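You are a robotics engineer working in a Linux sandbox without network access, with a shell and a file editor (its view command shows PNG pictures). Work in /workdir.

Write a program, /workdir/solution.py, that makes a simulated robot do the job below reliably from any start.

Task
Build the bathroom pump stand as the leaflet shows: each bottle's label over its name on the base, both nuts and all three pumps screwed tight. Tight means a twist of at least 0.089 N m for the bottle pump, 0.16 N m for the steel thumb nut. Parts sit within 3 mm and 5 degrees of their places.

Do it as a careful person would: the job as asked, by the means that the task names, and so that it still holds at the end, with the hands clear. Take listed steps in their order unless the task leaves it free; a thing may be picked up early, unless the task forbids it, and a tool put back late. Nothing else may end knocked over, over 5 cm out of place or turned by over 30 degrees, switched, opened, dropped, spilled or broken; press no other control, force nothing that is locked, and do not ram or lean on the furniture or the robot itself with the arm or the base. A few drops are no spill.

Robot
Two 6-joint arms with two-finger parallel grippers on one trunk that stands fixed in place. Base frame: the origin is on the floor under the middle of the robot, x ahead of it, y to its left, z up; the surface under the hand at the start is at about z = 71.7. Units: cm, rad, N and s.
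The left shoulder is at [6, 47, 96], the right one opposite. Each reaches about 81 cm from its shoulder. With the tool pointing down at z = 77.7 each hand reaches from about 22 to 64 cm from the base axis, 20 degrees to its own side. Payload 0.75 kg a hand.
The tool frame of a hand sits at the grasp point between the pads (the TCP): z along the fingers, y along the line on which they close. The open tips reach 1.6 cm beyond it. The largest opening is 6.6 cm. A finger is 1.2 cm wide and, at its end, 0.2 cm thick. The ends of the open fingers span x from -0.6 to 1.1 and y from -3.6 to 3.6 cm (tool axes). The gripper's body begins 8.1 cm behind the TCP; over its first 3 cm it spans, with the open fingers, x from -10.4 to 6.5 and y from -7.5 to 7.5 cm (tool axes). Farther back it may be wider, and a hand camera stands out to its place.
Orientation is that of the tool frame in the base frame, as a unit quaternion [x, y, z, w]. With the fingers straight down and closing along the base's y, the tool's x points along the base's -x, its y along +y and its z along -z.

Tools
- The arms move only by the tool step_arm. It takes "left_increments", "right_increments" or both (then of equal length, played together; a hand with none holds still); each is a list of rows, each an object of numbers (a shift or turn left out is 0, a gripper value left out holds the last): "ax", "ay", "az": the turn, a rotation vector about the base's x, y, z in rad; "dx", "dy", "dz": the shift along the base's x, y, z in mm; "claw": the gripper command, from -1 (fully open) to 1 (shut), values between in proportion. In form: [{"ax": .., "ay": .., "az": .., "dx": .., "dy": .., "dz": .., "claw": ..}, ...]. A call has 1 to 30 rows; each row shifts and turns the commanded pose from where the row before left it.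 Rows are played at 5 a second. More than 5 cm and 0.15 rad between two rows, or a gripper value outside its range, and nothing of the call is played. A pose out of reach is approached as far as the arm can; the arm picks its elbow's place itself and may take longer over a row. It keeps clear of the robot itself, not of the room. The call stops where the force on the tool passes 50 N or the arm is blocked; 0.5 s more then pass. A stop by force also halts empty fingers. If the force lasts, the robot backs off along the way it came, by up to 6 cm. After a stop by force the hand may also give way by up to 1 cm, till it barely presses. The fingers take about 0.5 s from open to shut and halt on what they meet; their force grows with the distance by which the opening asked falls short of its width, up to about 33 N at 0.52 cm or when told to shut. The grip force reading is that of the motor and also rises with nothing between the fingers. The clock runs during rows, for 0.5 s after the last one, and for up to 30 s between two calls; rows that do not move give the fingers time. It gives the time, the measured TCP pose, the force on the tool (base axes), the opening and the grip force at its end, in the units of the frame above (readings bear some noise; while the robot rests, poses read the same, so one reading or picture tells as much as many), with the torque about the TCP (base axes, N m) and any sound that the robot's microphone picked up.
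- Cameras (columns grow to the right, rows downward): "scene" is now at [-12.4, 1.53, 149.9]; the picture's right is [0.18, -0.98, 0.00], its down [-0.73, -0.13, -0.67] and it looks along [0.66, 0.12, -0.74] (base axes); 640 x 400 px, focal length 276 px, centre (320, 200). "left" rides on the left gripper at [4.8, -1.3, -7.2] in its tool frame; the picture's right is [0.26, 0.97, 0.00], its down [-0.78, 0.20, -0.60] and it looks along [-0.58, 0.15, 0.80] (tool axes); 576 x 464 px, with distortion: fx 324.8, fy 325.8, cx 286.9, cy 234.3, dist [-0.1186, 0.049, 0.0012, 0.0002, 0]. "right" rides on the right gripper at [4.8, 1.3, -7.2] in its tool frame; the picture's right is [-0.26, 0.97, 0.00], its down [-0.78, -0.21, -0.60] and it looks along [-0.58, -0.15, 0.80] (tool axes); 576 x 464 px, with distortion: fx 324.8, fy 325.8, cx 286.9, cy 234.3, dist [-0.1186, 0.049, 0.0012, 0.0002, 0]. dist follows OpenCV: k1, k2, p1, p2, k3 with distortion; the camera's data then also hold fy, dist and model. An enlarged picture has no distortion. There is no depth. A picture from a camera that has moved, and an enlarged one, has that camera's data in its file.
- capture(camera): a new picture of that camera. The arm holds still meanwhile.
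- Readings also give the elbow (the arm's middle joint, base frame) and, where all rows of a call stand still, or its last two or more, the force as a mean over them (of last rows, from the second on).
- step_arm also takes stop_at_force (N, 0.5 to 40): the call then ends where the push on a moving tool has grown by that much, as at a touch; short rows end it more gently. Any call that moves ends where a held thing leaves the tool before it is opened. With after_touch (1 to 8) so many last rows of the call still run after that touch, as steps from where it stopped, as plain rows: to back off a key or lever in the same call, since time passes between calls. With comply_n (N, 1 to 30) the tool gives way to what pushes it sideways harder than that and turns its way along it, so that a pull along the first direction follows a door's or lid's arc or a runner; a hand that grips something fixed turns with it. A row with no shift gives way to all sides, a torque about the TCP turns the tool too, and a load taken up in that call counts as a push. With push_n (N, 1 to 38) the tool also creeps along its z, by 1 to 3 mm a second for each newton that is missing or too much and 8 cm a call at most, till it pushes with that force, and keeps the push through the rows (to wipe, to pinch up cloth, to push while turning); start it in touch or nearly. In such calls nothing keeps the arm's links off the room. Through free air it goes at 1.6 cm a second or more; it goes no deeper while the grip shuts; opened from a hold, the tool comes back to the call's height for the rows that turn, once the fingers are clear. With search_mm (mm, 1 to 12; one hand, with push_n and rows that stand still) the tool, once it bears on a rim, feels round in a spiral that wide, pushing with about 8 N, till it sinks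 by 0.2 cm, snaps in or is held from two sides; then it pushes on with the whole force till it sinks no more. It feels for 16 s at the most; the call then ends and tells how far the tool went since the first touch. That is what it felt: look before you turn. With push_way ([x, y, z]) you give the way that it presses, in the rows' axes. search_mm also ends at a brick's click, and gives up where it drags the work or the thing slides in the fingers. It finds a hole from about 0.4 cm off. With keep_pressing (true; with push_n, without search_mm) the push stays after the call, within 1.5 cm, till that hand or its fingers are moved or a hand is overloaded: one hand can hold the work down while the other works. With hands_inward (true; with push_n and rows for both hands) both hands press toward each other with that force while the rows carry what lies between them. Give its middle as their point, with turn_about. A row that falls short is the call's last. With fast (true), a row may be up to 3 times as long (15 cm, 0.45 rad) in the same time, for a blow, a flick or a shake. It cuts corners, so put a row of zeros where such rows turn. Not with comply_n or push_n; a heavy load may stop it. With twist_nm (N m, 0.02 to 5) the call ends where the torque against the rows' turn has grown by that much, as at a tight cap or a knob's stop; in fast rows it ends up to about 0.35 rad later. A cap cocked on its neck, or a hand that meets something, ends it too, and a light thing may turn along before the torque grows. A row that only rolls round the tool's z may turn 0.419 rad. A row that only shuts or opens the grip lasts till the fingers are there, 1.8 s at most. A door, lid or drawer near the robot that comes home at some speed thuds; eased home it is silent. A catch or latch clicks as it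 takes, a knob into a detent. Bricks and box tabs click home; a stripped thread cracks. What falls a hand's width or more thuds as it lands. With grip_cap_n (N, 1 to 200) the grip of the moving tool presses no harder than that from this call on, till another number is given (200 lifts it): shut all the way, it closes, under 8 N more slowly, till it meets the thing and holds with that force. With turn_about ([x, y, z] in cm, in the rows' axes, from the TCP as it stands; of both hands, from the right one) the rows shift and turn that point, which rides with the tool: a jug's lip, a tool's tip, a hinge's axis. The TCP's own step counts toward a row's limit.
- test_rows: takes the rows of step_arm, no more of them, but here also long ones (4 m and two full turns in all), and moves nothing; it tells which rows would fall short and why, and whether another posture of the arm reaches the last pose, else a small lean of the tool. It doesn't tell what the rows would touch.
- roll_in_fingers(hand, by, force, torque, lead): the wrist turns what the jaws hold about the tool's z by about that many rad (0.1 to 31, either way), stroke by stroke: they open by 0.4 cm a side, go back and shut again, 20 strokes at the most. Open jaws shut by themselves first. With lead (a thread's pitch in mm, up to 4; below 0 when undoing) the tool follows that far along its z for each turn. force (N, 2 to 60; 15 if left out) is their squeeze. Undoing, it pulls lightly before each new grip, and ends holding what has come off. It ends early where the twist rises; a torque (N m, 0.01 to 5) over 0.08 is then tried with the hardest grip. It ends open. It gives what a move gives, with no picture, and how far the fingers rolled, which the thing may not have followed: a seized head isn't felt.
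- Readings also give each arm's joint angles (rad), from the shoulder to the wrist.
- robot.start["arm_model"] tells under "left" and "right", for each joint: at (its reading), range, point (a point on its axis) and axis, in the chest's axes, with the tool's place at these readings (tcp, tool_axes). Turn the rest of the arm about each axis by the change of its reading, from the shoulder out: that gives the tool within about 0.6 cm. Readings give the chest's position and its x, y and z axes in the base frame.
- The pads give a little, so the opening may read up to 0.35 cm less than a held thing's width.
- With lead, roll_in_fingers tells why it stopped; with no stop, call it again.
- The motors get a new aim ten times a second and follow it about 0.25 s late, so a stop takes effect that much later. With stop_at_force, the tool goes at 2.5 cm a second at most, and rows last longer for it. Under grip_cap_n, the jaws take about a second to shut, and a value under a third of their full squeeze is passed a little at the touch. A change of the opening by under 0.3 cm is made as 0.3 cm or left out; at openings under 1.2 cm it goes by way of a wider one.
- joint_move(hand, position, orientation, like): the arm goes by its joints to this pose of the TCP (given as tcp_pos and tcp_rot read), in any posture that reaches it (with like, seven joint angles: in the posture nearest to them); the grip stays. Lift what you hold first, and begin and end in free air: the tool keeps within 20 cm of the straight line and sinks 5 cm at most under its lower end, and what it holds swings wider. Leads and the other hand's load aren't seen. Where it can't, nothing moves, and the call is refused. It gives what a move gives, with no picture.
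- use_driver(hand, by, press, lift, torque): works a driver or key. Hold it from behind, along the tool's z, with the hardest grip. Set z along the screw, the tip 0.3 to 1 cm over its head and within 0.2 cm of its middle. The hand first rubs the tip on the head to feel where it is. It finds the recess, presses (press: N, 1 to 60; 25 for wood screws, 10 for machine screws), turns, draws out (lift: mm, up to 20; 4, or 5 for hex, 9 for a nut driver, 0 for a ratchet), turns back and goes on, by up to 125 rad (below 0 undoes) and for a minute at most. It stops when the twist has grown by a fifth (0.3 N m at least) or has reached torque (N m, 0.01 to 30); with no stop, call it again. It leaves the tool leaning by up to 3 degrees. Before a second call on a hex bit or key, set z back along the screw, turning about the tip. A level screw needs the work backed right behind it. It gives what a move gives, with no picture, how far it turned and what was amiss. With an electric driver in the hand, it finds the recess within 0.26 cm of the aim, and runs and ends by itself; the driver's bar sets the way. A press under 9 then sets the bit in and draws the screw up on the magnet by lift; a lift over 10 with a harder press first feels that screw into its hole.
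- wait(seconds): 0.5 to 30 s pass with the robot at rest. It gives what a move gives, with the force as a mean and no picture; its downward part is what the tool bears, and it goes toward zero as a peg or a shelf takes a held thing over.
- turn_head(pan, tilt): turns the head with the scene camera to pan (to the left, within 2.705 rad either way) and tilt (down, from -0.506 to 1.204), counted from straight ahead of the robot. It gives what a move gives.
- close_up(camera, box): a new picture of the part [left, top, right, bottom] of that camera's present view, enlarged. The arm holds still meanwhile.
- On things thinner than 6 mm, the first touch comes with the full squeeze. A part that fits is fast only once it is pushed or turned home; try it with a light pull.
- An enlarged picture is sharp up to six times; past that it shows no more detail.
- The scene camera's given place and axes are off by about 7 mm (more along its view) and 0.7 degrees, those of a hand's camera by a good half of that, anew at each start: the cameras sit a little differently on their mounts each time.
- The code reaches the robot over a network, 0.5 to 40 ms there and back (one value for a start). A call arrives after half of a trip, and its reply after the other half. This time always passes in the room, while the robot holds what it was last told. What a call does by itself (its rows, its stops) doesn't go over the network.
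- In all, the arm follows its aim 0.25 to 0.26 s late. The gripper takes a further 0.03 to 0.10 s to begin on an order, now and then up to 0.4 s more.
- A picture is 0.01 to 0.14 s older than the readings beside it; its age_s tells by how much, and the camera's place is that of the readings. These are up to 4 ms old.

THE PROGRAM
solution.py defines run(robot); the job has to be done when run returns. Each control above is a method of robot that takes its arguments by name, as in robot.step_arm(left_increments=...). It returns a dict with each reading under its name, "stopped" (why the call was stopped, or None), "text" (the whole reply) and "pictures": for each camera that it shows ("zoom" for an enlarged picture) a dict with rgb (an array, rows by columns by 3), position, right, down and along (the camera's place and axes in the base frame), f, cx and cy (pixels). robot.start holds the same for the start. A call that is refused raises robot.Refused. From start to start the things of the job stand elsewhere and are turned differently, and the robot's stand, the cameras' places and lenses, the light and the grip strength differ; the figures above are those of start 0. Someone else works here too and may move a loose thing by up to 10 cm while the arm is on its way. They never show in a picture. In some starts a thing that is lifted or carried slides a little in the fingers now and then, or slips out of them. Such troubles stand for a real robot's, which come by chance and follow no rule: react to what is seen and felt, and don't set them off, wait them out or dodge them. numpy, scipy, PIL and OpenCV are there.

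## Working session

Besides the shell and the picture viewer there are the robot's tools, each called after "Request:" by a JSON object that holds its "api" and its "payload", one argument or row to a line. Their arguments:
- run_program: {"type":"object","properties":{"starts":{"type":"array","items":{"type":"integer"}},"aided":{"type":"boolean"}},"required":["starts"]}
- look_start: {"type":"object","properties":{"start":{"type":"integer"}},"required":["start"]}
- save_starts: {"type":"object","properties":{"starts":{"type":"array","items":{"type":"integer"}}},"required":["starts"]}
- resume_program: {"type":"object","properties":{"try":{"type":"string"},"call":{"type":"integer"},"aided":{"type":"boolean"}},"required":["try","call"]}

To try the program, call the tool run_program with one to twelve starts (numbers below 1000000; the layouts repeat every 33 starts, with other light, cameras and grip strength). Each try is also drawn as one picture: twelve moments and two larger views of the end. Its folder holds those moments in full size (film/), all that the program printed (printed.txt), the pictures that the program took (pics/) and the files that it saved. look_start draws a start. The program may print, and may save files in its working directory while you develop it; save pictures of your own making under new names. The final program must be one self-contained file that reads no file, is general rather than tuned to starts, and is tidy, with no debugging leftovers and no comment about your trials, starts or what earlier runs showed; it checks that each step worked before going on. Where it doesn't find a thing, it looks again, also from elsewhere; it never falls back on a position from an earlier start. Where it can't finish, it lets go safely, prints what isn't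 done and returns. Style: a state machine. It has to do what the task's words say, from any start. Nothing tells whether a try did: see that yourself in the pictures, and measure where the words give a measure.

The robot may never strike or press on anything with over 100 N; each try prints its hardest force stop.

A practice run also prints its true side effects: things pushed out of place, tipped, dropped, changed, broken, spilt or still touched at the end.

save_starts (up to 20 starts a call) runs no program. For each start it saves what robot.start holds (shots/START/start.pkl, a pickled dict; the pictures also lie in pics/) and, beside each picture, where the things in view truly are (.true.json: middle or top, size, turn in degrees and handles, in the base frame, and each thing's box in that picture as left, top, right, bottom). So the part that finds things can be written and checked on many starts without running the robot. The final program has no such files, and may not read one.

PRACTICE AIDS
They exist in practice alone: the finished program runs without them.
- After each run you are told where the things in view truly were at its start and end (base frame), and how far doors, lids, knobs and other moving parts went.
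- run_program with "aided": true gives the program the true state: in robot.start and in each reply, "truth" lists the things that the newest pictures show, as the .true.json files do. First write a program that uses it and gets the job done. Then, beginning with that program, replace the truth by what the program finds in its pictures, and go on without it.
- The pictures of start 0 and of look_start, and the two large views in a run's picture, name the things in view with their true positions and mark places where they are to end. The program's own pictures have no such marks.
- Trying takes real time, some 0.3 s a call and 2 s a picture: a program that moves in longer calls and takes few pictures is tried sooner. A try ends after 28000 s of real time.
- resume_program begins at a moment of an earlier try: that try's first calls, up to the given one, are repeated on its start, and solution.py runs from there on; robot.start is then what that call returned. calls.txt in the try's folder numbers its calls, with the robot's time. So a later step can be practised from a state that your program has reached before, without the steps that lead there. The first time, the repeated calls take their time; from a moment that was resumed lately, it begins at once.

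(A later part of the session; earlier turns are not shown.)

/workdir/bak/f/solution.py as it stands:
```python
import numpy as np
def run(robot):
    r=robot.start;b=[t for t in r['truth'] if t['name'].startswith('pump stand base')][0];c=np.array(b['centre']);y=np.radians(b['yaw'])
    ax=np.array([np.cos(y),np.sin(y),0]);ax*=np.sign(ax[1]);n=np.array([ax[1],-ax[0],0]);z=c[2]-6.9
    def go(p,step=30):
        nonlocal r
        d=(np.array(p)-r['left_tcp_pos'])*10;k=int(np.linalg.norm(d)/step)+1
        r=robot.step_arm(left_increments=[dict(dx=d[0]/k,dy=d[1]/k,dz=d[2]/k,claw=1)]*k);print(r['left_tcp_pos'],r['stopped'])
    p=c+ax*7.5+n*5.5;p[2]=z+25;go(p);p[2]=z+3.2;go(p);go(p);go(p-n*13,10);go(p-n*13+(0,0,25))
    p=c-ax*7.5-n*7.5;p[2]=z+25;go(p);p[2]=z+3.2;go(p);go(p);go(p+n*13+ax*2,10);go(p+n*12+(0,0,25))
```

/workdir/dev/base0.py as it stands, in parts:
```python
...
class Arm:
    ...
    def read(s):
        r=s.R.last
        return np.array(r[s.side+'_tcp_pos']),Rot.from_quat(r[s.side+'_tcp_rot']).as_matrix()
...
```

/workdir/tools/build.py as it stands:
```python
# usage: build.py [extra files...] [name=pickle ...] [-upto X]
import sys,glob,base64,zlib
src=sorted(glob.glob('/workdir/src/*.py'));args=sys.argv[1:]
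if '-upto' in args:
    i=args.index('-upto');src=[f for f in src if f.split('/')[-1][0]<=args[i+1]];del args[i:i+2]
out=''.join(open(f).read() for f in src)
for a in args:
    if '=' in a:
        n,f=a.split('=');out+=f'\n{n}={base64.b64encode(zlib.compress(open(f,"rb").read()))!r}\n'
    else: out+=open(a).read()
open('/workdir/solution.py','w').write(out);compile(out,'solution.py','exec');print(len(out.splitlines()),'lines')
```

```bash
cd /workdir && ls && wc -l src/*.py solution.py && ls runs | tail -5
```

```text
bak
dev
pics
runs
shots
solution.py
src
start0
tools
v
   267 src/a_geometry.py
   174 src/b_parts.py
   180 src/c_view.py
   122 src/d_search.py
   356 src/e_arm.py
   253 src/f_world.py
   366 src/g_plan.py
   644 src/h_eyes.py
   552 src/i_job.py
  3053 solution.py
  5967 total
044_start77
044_start78
044_start82
044_start83
044_start84
```

```bash
cd /workdir && python3 tools/build.py dev/trace.py && python3 -c "import ast;ast.parse(open('solution.py').read())" && wc solution.py && cat dev/trace.py | head -150
```

```text
3053 lines
  3053  19440 161917 solution.py


import pickle as _pk, time as _time, traceback as _tb, sys as _sys, io as _io, zlib as _zl, base64 as _b64, types as _ty
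np.set_printoptions(precision=2, suppress=True, linewidth=220)
_G = globals(); _OUT = []; _REC = [None]; _ECHO = [False]
def _log(*a):
    r = _REC[0]; s = f'{r.n:4d} {r.clock:6.0f} ' if r else ''
    s += ' '.join(str(x) for x in a); _OUT.append(s)
    if _ECHO[0] and "fit<new>" not in s: print(s)
def _strip(r):
    r = dict(r); r['pictures'] = {k: {a: b for a, b in p.items() if a != 'rgb'} for k, p in r.get('pictures', {}).items()}; return r
class _Rec:
    def __init__(s, robot, n=0):
        s.r = robot; s.log = []; s.Refused = robot.Refused; s.start = robot.start; s.n = n; s.clock = robot.start.get('clock', 0); s.truth = []
    def __getattr__(s, name):
        if name.startswith('_'): raise AttributeError(name)
        def f(**kw):
            try: r = getattr(s.r, name)(**kw)
            except s.Refused as e:
                s.log.append((s.n, name, kw, str(e))); raise
            s.n += 1; s.clock = r.get('clock', s.clock); s.log.append((s.n, name, kw, _strip(r)))
            if r.get('pictures') and 'truth' in r: s.truth = r['truth']
            return r
        return f
def _anything(where): return True
class _P(_pk.Pickler):
    def persistent_id(s, o):
        if isinstance(o, _Rec): return ('r', '')
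        if isinstance(o, Kind): return ('k', o.name)
        if isinstance(o, State): return ('s', o.name)
        if isinstance(o, View): return ('v', (o.camera.tolist(),))
        if isinstance(o, (type, Shape)) and id(o) in s.names: return ('g', s.names[id(o)])
        if isinstance(o, functools.partial) or isinstance(o, _ty.FunctionType) and o.__globals__ is _G: return ('g', '_anything')
        if isinstance(o, np.ndarray) and o.ndim == 3 and o.size > 400000: return ('z', o.shape)
class _U(_pk.Unpickler):
    def persistent_load(s, k):
        a, b = k
        if a == 'v': return View(dict(rgb=np.zeros((4, 4, 3)), f=1, cx=0, cy=0), np.array(b[0]))
        return s.robot if a == 'r' else KINDS[b] if a == 'k' else State[b] if a == 's' else np.zeros(b, np.uint8) if a == 'z' else _G[b]
def _dump(job):
    f = _io.BytesIO(); p = _P(f); p.names = {id(v): k for k, v in _G.items() if isinstance(v, Shape) or isinstance(v, type) and v.__module__ in (_G['__name__'], '__main__', 'builtins') and not hasattr(__import__('builtins'), k)}
    p.dump(job); return _zl.compress(f.getvalue(), 1)
def _load(b, robot):
    u = _U(_io.BytesIO(_zl.decompress(b))); u.robot = robot; return u.load()
def _nm(t):
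    if t is None: return '-'
    W = _JOB[0].world; L = W.nuts if t in W.nuts else W.pumps if t in W.pumps else None
    return t.name.split()[0] + (str(L.index(t)) if L else '')
def _ps(m):
    if m is None: return 'None'
    tilt = np.degrees(np.arccos(np.clip(m[2, 2], -1, 1)))
    return f'({m[0,3]:.2f},{m[1,3]:.2f},{m[2,3]:.2f} y{np.degrees(heading(m[:3, 0] if tilt < 45 else m[:3, 2])):.1f} t{tilt:.1f})'
def _ds(a, b):
    d = difference(a, b); return f'd[{d[0]:.2f} {d[1]:.2f} {d[2]:.2f}|' + ' '.join(f'{x:.1f}' for x in np.degrees(d[3:])) + ']'
def _vs(v):
    if v is None: return '-'
    z = (v.where @ v.grasp.tool)[:3, 2]
    return f"{v.arm.side[0]} w{v.grasp.width:.1f} t{np.degrees(np.arccos(np.clip(-z[2],-1,1))):.0f} o{v.opening-v.grasp.width:.1f} c{v.cost:.1f}" + (f' slot{v.slot[0,3]:.0f}' if v.slot is not None else f" @{v.where[0,3]:.0f},{v.where[1,3]:.0f}")
_TN = {'bottle': ('square', (0, 0, 6.7)), 'plate': ('collar plate', (0, 0, .25)), 'nut': ('steel thumb', (0, 0, .7)), 'pump': ('bottle pump', (0, -.72, -2.7)), 'holder': ('wooden pump', (0, 0, 5.35)), 'base': ('pump stand base', (0, 0, 6.9)), 'leaflet': ('pump stand leaf', (0, 0, 13.3))}
def _err(t):
    if t is None or t.pose is None or not _REC[0]: return ''
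    key, c = _TN[t.kind.name]; c = put(t.pose, c); L = [x for x in _REC[0].truth if x['name'].startswith(key)]
    if not L: return ''
    x = min(L, key=lambda x: norm(c - x['centre'])); return f"ERR{c - x['centre']} y{x['yaw']:.0f} t{x['tilt']}"
_JOB = [None]
def _hook(cls, name, after=None, before=None):
    if not hasattr(cls, name): return
    old = getattr(cls, name)
    def new(*a, **k):
        t0 = _time.process_time(); memo = before(*a, **k) if before else None
        r = old(*a, **k)
        if after:
            try: s = after(r, memo, *a, **k)
            except Exception as e: s = 'hookfail ' + repr(e)
            dt = _time.process_time() - t0
            if s: _log(' ' + name.strip('_').replace('init', ''), s, f'cpu{dt:.0f}' if dt > 3 else '')
        return r
    setattr(cls, name, new)
_SH = {id(v): k for k, v in _G.items() if isinstance(v, Shape)}
def _fit(r, m, f, shape, guess, views, *a, **k):
    who = _sys._getframe(2).f_code.co_name
    if who not in ('_search', 'refitted', '<listcomp>', '<genexpr>', 'review') and shape is not HOLDER: return f'fit<{who}> {_SH.get(id(shape), "")} q{f.quality:.2f} n{f.count} {_ds(f.pose, guess)}'
_hook(Fit, '__init__', _fit)
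def _world(*a, **k): return ' '.join(f'{_nm(t)}' + ('?' if t.pose is None else f'({t.pose[0,3]:.0f},{t.pose[1,3]:.0f})') for t in _JOB[0].world.things if t.slot is None)
_hook(Eyes, 'find', _world)
_hook(Eyes, 'examine', lambda r, m, s, t, *a, **k: f'{_nm(t)} {_ps(t.pose)} {_err(t)} w{t.warmth:.2f} front{t.front_known}')
_hook(Eyes, 'adjust', lambda r, m, s, t, *a, **k: f'{_nm(t)} {r} {_ps(t.pose)} {_err(t)}' if t.pose is not m else '', lambda s, t, *a, **k: t.pose)
_hook(Eyes, 'see_load', lambda r, m, s, arm, *a, **k: f'{_ps(arm.load.thing.pose)} {_err(arm.load.thing)} open{arm.opening}')
_hook(Eyes, 'see_stand', lambda r, m, s, *a, **k: f'{_ps(s.world.base.pose)} {_err(s.world.base)} drift{s.drift.nudge[[0,1,2]]} {np.degrees(s.drift.nudge[5]):.2f}')
_hook(Eyes, '_fit_mounted', lambda r, m, s, t, *a, **k: f'{_nm(t)} ' + (_ps(inv(s.world.base.last_pose) @ r) if r is not None else 'None') + _rel(t, a[0]))
def _rel(t, guess):
    if not _REC[0]: return ''
    key, c = _TN[t.kind.name]; L = [x for x in _REC[0].truth if x['name'].startswith(key)]; B = [x for x in _REC[0].truth if x['name'].startswith('pump stand base')]
    if not (L and B): return ''
    x = min(L, key=lambda x: norm(put(guess, c) - x['centre'])); return f" TRUE z{x['centre'][2] - c[2] - B[0]['foot_top_z'][0]:.1f} y{wrap(x['yaw'] - B[0]['yaw'], 360):.0f} t{x['tilt']}"
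_hook(Job, '_lower', lambda r, m, s, end, h: f'to {h:.2f} at {r:.2f}')
_hook(Job, '_screw', lambda r, m, s, *a: f'{r[0]:.2f} {r[1]} total {s.thing.twisted:.1f} tight {s.thing.tight} idle {s.place.arm.idle_torque:.3f}')
_hook(Eyes, 'calibrate', lambda r, m, s: f'{r} {_ps(s.world.base.pose)} {_err(s.world.base)} pockets {np.array(s.world.pockets)} scene {_ds(s.scene_error, EYE)}')
_hook(Calibration, 'update', lambda r, m, s: f'{norm(s.misfits(), axis=1).round(1)}' if len(s.sights) % 8 == 0 else '')
_hook(Planner, 'route', lambda r, m, s, t, bearer=None, aside=None, bold=False, **k: f'{_nm(t)} {"held " * bool(bearer)}{"aside " * bool(aside)}{"bold " * bool(bold)}' + (f'{_vs(r[0])} -> {_vs(r[1])}' if r else 'None'))
_hook(Planner, 'blockers', lambda r, m, s, t, *a, **k: f'{_nm(t)}: {[_nm(x) for x in r]}')
_hook(Planner, 'stroke', lambda r, m, s, t, *a: f'{_nm(t)} ' + (f'{_vs(r[0])} {np.array(r[1])} for {np.array(a[1])}' if r else 'None'))
_hook(Arm, 'steer', lambda r, m, s, held, target, *a, **k: f'{_REC[0].n - m} steps, miss {_ds(s.tool @ held, target)}', lambda *a, **k: _REC[0].n)
_hook(Arm, 'press', lambda r, m, s, held, target, *a, **k: f'miss {_ds(s.tool @ held, target)} F{s.rig.reply[s.side + "_wrist_force"]}')
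_hook(Arm, 'set_opening', lambda r, m, s, w, **k: f'{s.side} {w:.1f} -> {s.opening} grip{s.rig.reply[s.side + "_grip_force"]}' if w == 0 else '')
_hook(Arm, 'twist', lambda r, m, s, held, angle, *a, **k: f'{angle:.2f} torque {r:.2f} z{(s.tool @ held)[2,3]:.2f}')
_hook(Job, '_feel_in', lambda r, m, s, *a: f'{r:.2f} ' + s.rig.reply['text'][:160].replace('\n', ' '))
_SNAPS = []; _STOP = _G.get('STOP', None)
class _Halt(BaseException): pass
def _state(name):
    old = getattr(Job, name.lower())
    def new(job):
        rec = _REC[0]
        if _STOP and _STOP(job, name, rec): raise _Halt()
        if rec and not _ECHO[0]: _SNAPS.append((rec.n, name, _dump(job)))
        _log(name, _nm(job.thing)); t0 = _time.process_time()
        try: return old(job)
        except Exception as e:
            _log('!!', name, _nm(job.thing), repr(e)[:200], '@', '<'.join(f.name for f in _tb.extract_tb(e.__traceback__)[:0:-1] if f.name != 'new')); raise
    setattr(Job, name.lower(), new)
for _s in State:
    if _s.name != 'END': _state(_s.name)
def run(robot):
    rec = _REC[0] = _Rec(robot); t0 = _time.process_time(); say = print
    _G['print'] = lambda *a: _log('PRINT', *a)
    try:
        if 'SNAP' in _G:
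            rec.n, name, blob = _pk.loads(_zl.decompress(_b64.b64decode(SNAP)))
            job = _JOB[0] = _load(blob, rec)
            if 'PATCH' in _G: name = PATCH(job) or name
            job.run(State[name])
        else:
            job = _JOB[0] = Job(rec); job.run()
    except _Halt: _log('HALT')
    except BaseException: _log('!! CRASH', _tb.format_exc()); say(_tb.format_exc()[-700:])
    finally:
        _G['print'] = say
        open('trace.txt', 'w').write('\n'.join(_OUT) + '\n'); _pk.dump((rec.start, rec.log), open('log.pkl', 'wb')); _pk.dump(_SNAPS, open('snaps.pkl', 'wb'))
        say(f'calls {rec.n} clock {rec.clock:.0f} cpu {_time.process_time() - t0:.0f} mishaps {sum("!!" in l for l in _OUT)}', _OUT[-1][12:300])
```

Request:
{"api": "run_program", "payload": {
  "starts": [20,21,22,23,24,25,26,27,28,29,30,31]
}}

```text
start 20: the program ran to its end; ended at 1120 s after 1103 calls; force stops 0; side effects: none; picture: runs/045_start20/film.png
truly, at the start (base frame, cm): pump stand base middle [33.4, 5.7, 79.3], turned -90.0 degrees; square shampoo bottle middle [44.2, 24.2, 79.0], turned 177.0 degrees; square conditioner bottle middle [49.2, 38.8, 79.0], turned -33.0 degrees; square body wash bottle middle [31.9, 48.3, 79.0], turned -146.0 degrees; collar plate middle [48.2, 6.0, 74.2], turned -82.0 degrees; bottle pump middle [46.9, -17.9, 73.8], turned -110.0 degrees; bottle pump middle [42.2, -43.9, 73.6], turned 167.0 degrees; bottle pump middle [35.6, -35.5, 73.8], turned 30.0 degrees; steel thumb nut middle [38.0, -17.4, 73.0], turned -180.0 degrees; steel thumb nut middle [30.6, -38.8, 73.0], turned -167.0 degrees; wooden pump holder middle [49.0, -30.4, 77.7], turned -82.0 degrees; wooden plate rest middle [48.2, 6.0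, 73.1], turned -82.0 degrees; pump stand leaflet middle [73.8, -1.5, 85.6], turned -91.0 degrees
truly, at the end (base frame, cm): pump stand base middle [33.3, 5.9, 79.3], turned -90.0 degrees; square shampoo bottle middle [33.3, 12.1, 79.8], turned -91.0 degrees; square conditioner bottle middle [33.3, 5.9, 79.8], turned -91.0 degrees; square body wash bottle middle [33.3, -0.3, 79.8], turned -91.0 degrees; collar plate middle [33.4, 5.9, 84.6], turned -90.0 degrees; bottle pump middle [32.6, -0.3, 82.6], turned -91.0 degrees; bottle pump middle [32.6, 12.1, 82.6], turned -89.0 degrees; bottle pump middle [32.6, 5.9, 82.6], turned -89.0 degrees; steel thumb nut middle [33.3, -5.6, 85.6], turned 79.0 degrees; steel thumb nut middle [33.3, 17.4, 85.6], turned 122.0 degrees
calls 1103 clock 1119 cpu 85 mishaps 0 PRINT The pump stand is built.

start 21: the program ran to its end; ended at 1214 s after 1147 calls; force stops 0; side effects: none; picture: runs/045_start21/film.png
truly, at the start (base frame, cm): pump stand base middle [40.9, 5.5, 78.3], turned 99.0 degrees; square shampoo bottle middle [31.6, 4.6, 78.1], turned -97.0 degrees; square conditioner bottle middle [36.2, 26.3, 78.1], turned -107.0 degrees; square body wash bottle middle [45.0, 34.9, 78.1], turned 56.0 degrees; collar plate middle [50.2, 8.8, 73.2], turned -76.0 degrees; bottle pump middle [66.4, -36.6, 72.8], turned 111.0 degrees; bottle pump middle [45.7, -23.7, 72.9], turned -176.0 degrees; bottle pump middle [40.9, -32.9, 72.7], turned -95.0 degrees; steel thumb nut middle [44.4, -33.0, 72.1], turned -74.0 degrees; steel thumb nut middle [46.1, -24.5, 72.1], turned 18.0 degrees; wooden pump holder middle [60.0, -22.4, 76.8], turned -87.0 degrees; wooden plate rest middle [50.2, 8.8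, 72.2], turned -76.0 degrees; pump stand leaflet middle [73.2, 3.8, 84.6], turned -74.0 degrees
truly, at the end (base frame, cm): pump stand base middle [40.8, 5.5, 78.3], turned 99.0 degrees; square shampoo bottle middle [41.8, -0.6, 78.9], turned 97.0 degrees; square conditioner bottle middle [40.8, 5.5, 78.9], turned 97.0 degrees; square body wash bottle middle [39.9, 11.7, 78.9], turned 98.0 degrees; collar plate middle [40.8, 5.6, 83.7], turned 99.0 degrees; bottle pump middle [40.6, 11.8, 81.6], turned 97.0 degrees; bottle pump middle [41.5, 5.7, 81.6], turned 100.0 degrees; bottle pump middle [42.5, -0.5, 81.6], turned 99.0 degrees; steel thumb nut middle [39.1, 16.9, 84.6], turned 15.0 degrees; steel thumb nut middle [42.6, -5.8, 84.6], turned 107.0 degrees
calls 1147 clock 1214 cpu 122 mishaps 0 PRINT The pump stand is built.

start 22: the program ran to its end; ended at 1154 s after 1112 calls; force stops 0; side effects: none; picture: runs/045_start22/film.png
truly, at the start (base frame, cm): pump stand base middle [34.1, 3.4, 79.0], turned 85.0 degrees; square shampoo bottle middle [44.1, 38.4, 78.8], turned 13.0 degrees; square conditioner bottle middle [25.5, 20.3, 78.8], turned -109.0 degrees; square body wash bottle middle [33.7, 40.7, 78.8], turned 44.0 degrees; collar plate middle [51.7, -2.0, 73.9], turned -75.0 degrees; bottle pump middle [57.5, -17.7, 73.6], turned -63.0 degrees; bottle pump middle [51.5, -29.7, 73.6], turned 27.0 degrees; bottle pump middle [53.2, -42.9, 73.6], turned -57.0 degrees; steel thumb nut middle [45.1, -14.0, 72.8], turned 147.0 degrees; steel thumb nut middle [37.0, -36.3, 72.8], turned 171.0 degrees; wooden plate rest middle [51.7, -2.0, 72.9], turned -75.0 degrees; wooden pump holder middle [59.1, -31.9, 83.3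], turned 105.0 degrees
truly, at the end (base frame, cm): pump stand base middle [31.5, 3.7, 79.0], turned 42.0 degrees; square shampoo bottle middle [26.9, -0.4, 79.6], turned 41.0 degrees; square conditioner bottle middle [31.5, 3.7, 79.6], turned 41.0 degrees; square body wash bottle middle [36.1, 7.9, 79.6], turned 41.0 degrees; collar plate middle [31.5, 3.6, 84.4], turned -138.0 degrees; bottle pump middle [32.0, 3.2, 82.3], turned 43.0 degrees; bottle pump middle [27.4, -0.9, 82.3], turned 42.0 degrees; bottle pump middle [36.6, 7.4, 82.3], turned 43.0 degrees; steel thumb nut middle [23.0, -4.0, 85.3], turned -177.0 degrees; steel thumb nut middle [40.1, 11.5, 85.3], turned -171.0 degrees
calls 1112 clock 1154 cpu 120 mishaps 0 PRINT The pump stand is built.

start 23: the program ran to its end; ended at 1271 s after 1181 calls; force stops 0; side effects: none; picture: runs/045_start23/film.png
truly, at the start (base frame, cm): pump stand base middle [37.1, -2.3, 78.9], turned 105.0 degrees; square shampoo bottle middle [39.7, 26.6, 78.7], turned -78.0 degrees; square conditioner bottle middle [28.7, 19.7, 78.7], turned -159.0 degrees; square body wash bottle middle [47.8, 21.8, 78.7], turned 71.0 degrees; collar plate middle [53.4, 3.4, 73.8], turned -83.0 degrees; bottle pump middle [40.4, -27.7, 73.5], turned -137.0 degrees; bottle pump middle [29.6, -29.4, 73.3], turned 83.0 degrees; bottle pump middle [64.7, -41.2, 73.5], turned -26.0 degrees; steel thumb nut middle [60.3, -12.2, 72.7], turned -17.0 degrees; steel thumb nut middle [36.6, -34.5, 72.7], turned -102.0 degrees; wooden pump holder middle [57.4, -31.6, 77.4], turned -72.0 degrees; wooden plate rest middle [53.4, 3.4, 72.8], turned -83.0 degrees
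truly, at the end (base frame, cm): pump stand base middle [36.8, -2.1, 78.9], turned 104.0 degrees; square shampoo bottle middle [38.2, -8.1, 79.5], turned 103.0 degrees; square conditioner bottle middle [36.8, -2.1, 79.5], turned 103.0 degrees; square body wash bottle middle [35.3, 3.9, 79.5], turned 103.0 degrees; collar plate middle [36.9, -2.2, 84.3], turned -76.0 degrees; bottle pump middle [37.4, -1.9, 82.2], turned 104.0 degrees; bottle pump middle [38.9, -7.9, 82.2], turned 104.0 degrees; bottle pump middle [36.0, 4.1, 82.2], turned 106.0 degrees; steel thumb nut middle [34.0, 9.1, 85.2], turned -12.0 degrees; steel thumb nut middle [39.5, -13.2, 85.2], turned -8.0 degrees
calls 1181 clock 1270 cpu 114 mishaps 4 PRINT The pump stand is built.

start 24: the program ran to its end; ended at 1116 s after 1104 calls; force stops 0; side effects: none; picture: runs/045_start24/film.png
truly, at the start (base frame, cm): pump stand base middle [35.7, 10.4, 79.9], turned -73.0 degrees; square shampoo bottle middle [55.4, 23.7, 79.7], turned 19.0 degrees; square conditioner bottle middle [33.3, 29.8, 79.7], turned 44.0 degrees; square body wash bottle middle [58.3, 42.4, 79.7], turned 40.0 degrees; collar plate middle [51.3, 1.7, 74.8], turned -107.0 degrees; bottle pump middle [33.9, -15.4, 74.5], turned 49.0 degrees; bottle pump middle [31.0, -35.6, 74.5], turned -174.0 degrees; bottle pump middle [38.5, -45.7, 74.5], turned -61.0 degrees; steel thumb nut middle [41.1, -15.7, 73.7], turned 30.0 degrees; steel thumb nut middle [27.3, -12.0, 73.7], turned -84.0 degrees; wooden pump holder middle [45.9, -34.9, 78.4], turned -91.0 degrees; wooden plate rest middle [51.3, 1.7, 73.8], turned -107.0 degrees; pump stand leaflet middle [70.5, -2.5, 86.2], turned -99.0 degrees
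truly, at the end (base frame, cm): pump stand base middle [34.8, 10.3, 79.9], turned -76.0 degrees; square shampoo bottle middle [33.3, 16.4, 80.5], turned -78.0 degrees; square conditioner bottle middle [34.8, 10.3, 80.5], turned -77.0 degrees; square body wash bottle middle [36.3, 4.3, 80.5], turned -78.0 degrees; collar plate middle [34.8, 10.4, 85.3], turned -76.0 degrees; bottle pump middle [34.1, 10.1, 83.2], turned -74.0 degrees; bottle pump middle [35.6, 4.1, 83.2], turned -75.0 degrees; bottle pump middle [32.7, 16.1, 83.2], turned -68.0 degrees; steel thumb nut middle [37.5, -0.8, 86.2], turned -71.0 degrees; steel thumb nut middle [32.1, 21.5, 86.2], turned -168.0 degrees
calls 1104 clock 1116 cpu 88 mishaps 0 PRINT The pump stand is built.

start 25: the program ran to its end; ended at 1086 s after 730 calls; force stops 0; side effects: none; picture: runs/045_start25/film.png
truly, at the start (base frame, cm): pump stand base middle [37.8, 7.1, 78.0], turned -134.0 degrees; square shampoo bottle middle [59.0, 44.1, 77.8], turned 131.0 degrees; square conditioner bottle middle [51.2, 33.1, 77.8], turned -170.0 degrees; square body wash bottle middle [40.6, 35.9, 77.8], turned -2.0 degrees; collar plate middle [56.9, 8.8, 72.9], turned -89.0 degrees; bottle pump middle [51.3, -8.5, 72.4], turned -93.0 degrees; bottle pump middle [58.3, -40.9, 72.6], turned -20.0 degrees; steel thumb nut middle [33.2, -31.7, 71.8], turned 163.0 degrees; steel thumb nut middle [42.3, -41.3, 71.8], turned -52.0 degrees; wooden pump holder middle [54.3, -25.6, 76.5], turned -91.0 degrees; wooden plate rest middle [56.9, 8.8, 71.9], turned -89.0 degrees; pump stand leaflet middle [72.7, 5.3, 84.4], turned -91.0 degrees
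truly, at the end (base frame, cm): pump stand base middle [37.4, 6.9, 78.0], turned -133.0 degrees; square shampoo bottle middle [41.6, 11.5, 78.6], turned -133.0 degrees; square conditioner bottle middle [37.4, 6.9, 78.6], turned -133.0 degrees; square body wash bottle middle [33.2, 2.4, 78.6], turned -133.0 degrees; collar plate middle [37.5, 6.9, 83.4], turned 47.0 degrees; bottle pump middle [51.3, -8.5, 72.4], turned -93.0 degrees; bottle pump middle [58.3, -40.9, 72.6], turned -20.0 degrees; steel thumb nut middle [29.7, -1.6, 84.3], turned 27.0 degrees; steel thumb nut middle [37.1, -11.9, 71.8], turned -138.0 degrees
calls 730 clock 1086 cpu 423 mishaps 4 PRINT Not done: the nut isn't in place; the pump isn't in place; the pump isn't in place; the pump isn't in place

start 26: the program ran to its end; ended at 1184 s after 1120 calls; force stops 0; side effects: none; picture: runs/045_start26/film.png
truly, at the start (base frame, cm): pump stand base middle [30.2, -13.6, 78.5], turned 78.0 degrees; square shampoo bottle middle [41.8, 41.2, 78.3], turned 152.0 degrees; square conditioner bottle middle [50.1, 28.1, 78.3], turned 175.0 degrees; square body wash bottle middle [59.4, 43.1, 78.3], turned -119.0 degrees; collar plate middle [40.2, -15.7, 73.5], turned -94.0 degrees; bottle pump middle [29.0, -32.8, 73.1], turned 35.0 degrees; bottle pump middle [38.7, -34.5, 73.1], turned -136.0 degrees; bottle pump middle [45.6, -43.4, 72.9], turned -3.0 degrees; steel thumb nut middle [42.0, 5.4, 72.3], turned -151.0 degrees; steel thumb nut middle [45.8, -38.4, 72.3], turned 87.0 degrees; wooden plate rest middle [40.2, -15.7, 72.4], turned -94.0 degrees; pump stand leaflet middle [60.5, -17.3, 84.9], turned -94.0 degrees; wooden pump holder middle [37.2,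 -47.5, 77.0], turned -94.0 degrees
truly, at the end (base frame, cm): pump stand base middle [30.3, -13.5, 78.5], turned 77.0 degrees; square shampoo bottle middle [29.0, -19.6, 79.1], turned 76.0 degrees; square conditioner bottle middle [30.3, -13.6, 79.1], turned 76.0 degrees; square body wash bottle middle [31.6, -7.5, 79.1], turned 76.0 degrees; collar plate middle [30.3, -13.6, 83.9], turned 78.0 degrees; bottle pump middle [32.2, -7.8, 81.8], turned 61.0 degrees; bottle pump middle [31.0, -13.7, 81.8], turned 77.0 degrees; bottle pump middle [29.6, -19.8, 81.8], turned 77.0 degrees; steel thumb nut middle [32.8, -2.3, 84.9], turned -98.0 degrees; steel thumb nut middle [27.8, -24.8, 84.9], turned 155.0 degrees; wooden pump holder middle [37.2, -47.5, 77.0], turned -94.0 degrees
calls 1120 clock 1184 cpu 132 mishaps 0 PRINT The pump stand is built.

start 27: the program ran to its end; ended at 315 s after 275 calls; force stops 0; side effects: none; picture: runs/045_start27/film.png
truly, at the start (base frame, cm): pump stand base middle [44.9, 6.7, 79.2], turned 126.0 degrees; square shampoo bottle middle [59.1, 30.8, 79.0], turned -23.0 degrees; square conditioner bottle middle [48.5, 45.0, 79.0], turned -94.0 degrees; square body wash bottle middle [31.4, 31.8, 79.0], turned 24.0 degrees; collar plate middle [61.2, 8.4, 74.1], turned -95.0 degrees; bottle pump middle [42.0, -24.2, 73.7], turned -50.0 degrees; bottle pump middle [62.7, -40.0, 74.6], turned -148.0 degrees; bottle pump middle [34.1, -35.7, 74.1], turned -151.0 degrees; steel thumb nut middle [54.1, -9.0, 73.0], turned -27.0 degrees; steel thumb nut middle [39.8, -41.2, 73.0], turned -118.0 degrees; wooden pump holder middle [56.1, -29.8, 77.7], turned -73.0 degrees; wooden plate rest middle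 [61.2, 8.4, 73.1], turned -95.0 degrees
truly, at the end (base frame, cm): pump stand base middle [44.9, 6.7, 79.2], turned 126.0 degrees; square shampoo bottle middle [48.6, 1.7, 79.8], turned 126.0 degrees; square conditioner bottle middle [44.9, 6.8, 79.8], turned 126.0 degrees; square body wash bottle middle [41.3, 11.7, 79.8], turned 126.0 degrees; collar plate middle [61.2, 8.4, 74.1], turned -95.0 degrees; bottle pump middle [42.0, -24.2, 73.7], turned -50.0 degrees; bottle pump middle [62.7, -40.0, 74.6], turned -148.0 degrees; bottle pump middle [34.1, -35.7, 74.1], turned -151.0 degrees; steel thumb nut middle [54.1, -9.0, 73.0], turned -27.0 degrees; steel thumb nut middle [39.8, -41.2, 73.0], turned -118.0 degrees
calls 275 clock 315 cpu 67 mishaps 0 PRINT Not done: the plate isn't in place; the nut isn't in place; the nut isn't in place; the pump isn't in place; the pump isn't in place; the pump isn't in place

start 28: the program ran to its end; ended at 1310 s after 1164 calls; force stops 0; side effects: none; picture: runs/045_start28/film.png
truly, at the start (base frame, cm): pump stand base middle [35.0, 12.5, 78.8], turned 82.0 degrees; square shampoo bottle middle [66.2, 32.9, 78.6], turned -9.0 degrees; square conditioner bottle middle [48.5, 34.0, 78.6], turned -180.0 degrees; square body wash bottle middle [31.1, 49.3, 78.6], turned -154.0 degrees; collar plate middle [48.7, 13.6, 73.7], turned -82.0 degrees; bottle pump middle [58.0, -34.5, 74.2], turned -149.0 degrees; bottle pump middle [44.5, -15.1, 73.4], turned -65.0 degrees; bottle pump middle [35.6, -29.0, 74.1], turned -138.0 degrees; steel thumb nut middle [34.8, -28.1, 72.6], turned -4.0 degrees; steel thumb nut middle [37.1, -43.1, 72.6], turned 134.0 degrees; wooden plate rest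 middle [48.7, 13.6, 72.7], turned -82.0 degrees; wooden pump holder middle [53.0, -27.5, 77.3], turned -79.0 degrees; pump stand leaflet middle [70.4, 5.0, 85.1], turned -90.0 degrees
truly, at the end (base frame, cm): pump stand base middle [34.0, 12.6, 78.8], turned 75.0 degrees; square shampoo bottle middle [32.4, 6.6, 79.4], turned 73.0 degrees; square conditioner bottle middle [34.0, 12.6, 79.4], turned 73.0 degrees; square body wash bottle middle [35.7, 18.6, 79.4], turned 73.0 degrees; collar plate middle [34.0, 12.5, 84.2], turned -105.0 degrees; bottle pump middle [36.3, 18.4, 82.1], turned 75.0 degrees; bottle pump middle [34.7, 12.4, 82.1], turned 77.0 degrees; bottle pump middle [33.0, 6.3, 82.1], turned 61.0 degrees; steel thumb nut middle [37.1, 23.7, 85.1], turned 60.0 degrees; steel thumb nut middle [31.0, 1.5, 85.1], turned -162.0 degrees
calls 1164 clock 1310 cpu 161 mishaps 0 PRINT The pump stand is built.

start 29: the program ran to its end; ended at 1218 s after 1199 calls; force stops 0; side effects: none; picture: runs/045_start29/film.png
truly, at the start (base frame, cm): pump stand base middle [33.2, -4.6, 78.9], turned 82.0 degrees; square shampoo bottle middle [43.5, 25.9, 78.7], turned -146.0 degrees; square conditioner bottle middle [29.1, 26.5, 78.7], turned -26.0 degrees; square body wash bottle middle [58.6, 22.5, 78.7], turned 103.0 degrees; collar plate middle [47.3, 1.8, 73.8], turned -82.0 degrees; bottle pump middle [51.1, -48.4, 73.5], turned 107.0 degrees; bottle pump middle [56.0, -19.4, 73.5], turned -108.0 degrees; bottle pump middle [26.2, -32.6, 73.5], turned 98.0 degrees; steel thumb nut middle [30.1, -38.0, 72.7], turned 66.0 degrees; steel thumb nut middle [70.8, -32.4, 72.7], turned 174.0 degrees; wooden pump holder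 middle [54.7, -32.2, 77.4], turned -87.0 degrees; wooden plate rest middle [47.3, 1.8, 72.8], turned -82.0 degrees
truly, at the end (base frame, cm): pump stand base middle [32.8, -4.7, 78.9], turned 80.0 degrees; square shampoo bottle middle [31.7, -10.8, 79.5], turned 79.0 degrees; square conditioner bottle middle [32.7, -4.7, 79.5], turned 79.0 degrees; square body wash bottle middle [33.8, 1.4, 79.5], turned 79.0 degrees; collar plate middle [32.8, -4.8, 84.3], turned -100.0 degrees; bottle pump middle [32.3, -11.0, 82.2], turned 79.0 degrees; bottle pump middle [33.4, -4.9, 82.2], turned 79.0 degrees; bottle pump middle [34.5, 1.3, 82.2], turned 81.0 degrees; steel thumb nut middle [30.7, -16.0, 85.2], turned 136.0 degrees; steel thumb nut middle [34.8, 6.6, 85.2], turned -111.0 degrees
calls 1199 clock 1218 cpu 101 mishaps 3 PRINT The pump stand is built.

start 30: the program ran to its end; ended at 1236 s after 1173 calls; force stops 0; side effects: none; picture: runs/045_start30/film.png
truly, at the start (base frame, cm): pump stand base middle [38.7, -5.1, 79.2], turned -83.0 degrees; square shampoo bottle middle [45.9, 20.4, 79.0], turned -69.0 degrees; square conditioner bottle middle [46.1, 32.9, 79.0], turned -103.0 degrees; square body wash bottle middle [30.9, 11.9, 79.0], turned 28.0 degrees; collar plate middle [49.3, -0.3, 74.1], turned -100.0 degrees; bottle pump middle [33.8, -31.1, 73.8], turned 157.0 degrees; bottle pump middle [54.1, -29.9, 73.5], turned 92.0 degrees; bottle pump middle [39.2, -46.0, 73.8], turned 10.0 degrees; steel thumb nut middle [29.6, -5.6, 73.0], turned -154.0 degrees; wooden plate rest middle [49.3, -0.3, 73.1], turned -100.0 degrees; wooden pump holder middle [49.2, -37.4, 77.7], turned -91.0 degrees; pump stand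 leaflet middle [71.6, 6.2, 85.5], turned -85.0 degrees
truly, at the end (base frame, cm): pump stand base middle [38.8, -5.1, 79.2], turned -83.0 degrees; square shampoo bottle middle [38.0, 1.1, 79.8], turned -84.0 degrees; square conditioner bottle middle [38.7, -5.1, 79.8], turned -84.0 degrees; square body wash bottle middle [39.5, -11.2, 79.8], turned -84.0 degrees; collar plate middle [38.7, -5.2, 84.6], turned -83.0 degrees; bottle pump middle [38.1, -5.1, 82.5], turned -86.0 degrees; bottle pump middle [38.8, -11.3, 82.5], turned -83.0 degrees; bottle pump middle [37.3, 1.0, 82.5], turned -82.0 degrees; steel thumb nut middle [40.1, -16.5, 85.5], turned 113.0 degrees; steel thumb nut middle [37.4, 6.3, 85.5], turned -20.0 degrees
calls 1173 clock 1235 cpu 143 mishaps 2 PRINT The pump stand is built.

start 31: the program ran to its end; ended at 1095 s after 1065 calls; force stops 0; side effects: none; picture: runs/045_start31/film.png
truly, at the start (base frame, cm): pump stand base middle [43.4, -8.5, 79.5], turned -89.0 degrees; square shampoo bottle middle [49.0, 19.0, 79.3], turned 153.0 degrees; square conditioner bottle middle [47.0, 11.1, 79.3], turned 171.0 degrees; square body wash bottle middle [31.0, 8.1, 79.3], turned -172.0 degrees; collar plate middle [54.4, -10.2, 74.4], turned -91.0 degrees; bottle pump middle [36.0, -41.1, 74.0], turned -52.0 degrees; bottle pump middle [56.7, -33.0, 74.9], turned 15.0 degrees; bottle pump middle [40.5, -27.0, 73.8], turned -113.0 degrees; steel thumb nut middle [38.9, -28.1, 73.3], turned -31.0 degrees; wooden pump holder middle [50.2, -42.4, 78.0], turned -94.0 degrees; wooden plate rest middle [54.4, -10.2, 73.4], turned -91.0 degrees; pump stand leaflet middle [72.5, -1.7, 85.8], turned -99.0 degrees
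truly, at the end (base frame, cm): pump stand base middle [43.3, -8.8, 79.5], turned -93.0 degrees; square shampoo bottle middle [43.6, -2.6, 80.1], turned -94.0 degrees; square conditioner bottle middle [43.2, -8.8, 80.1], turned -94.0 degrees; square body wash bottle middle [42.9, -14.9, 80.1], turned -94.0 degrees; collar plate middle [43.2, -8.8, 84.9], turned 87.0 degrees; bottle pump middle [42.9, -2.5, 82.8], turned -92.0 degrees; bottle pump middle [42.6, -8.7, 82.8], turned -93.0 degrees; bottle pump middle [42.2, -14.9, 82.8], turned -95.0 degrees; steel thumb nut middle [43.9, 2.7, 85.9], turned 152.0 degrees; steel thumb nut middle [42.6, -20.2, 85.8], turned 45.0 degrees
calls 1065 clock 1095 cpu 102 mishaps 0 PRINT The pump stand is built.
```

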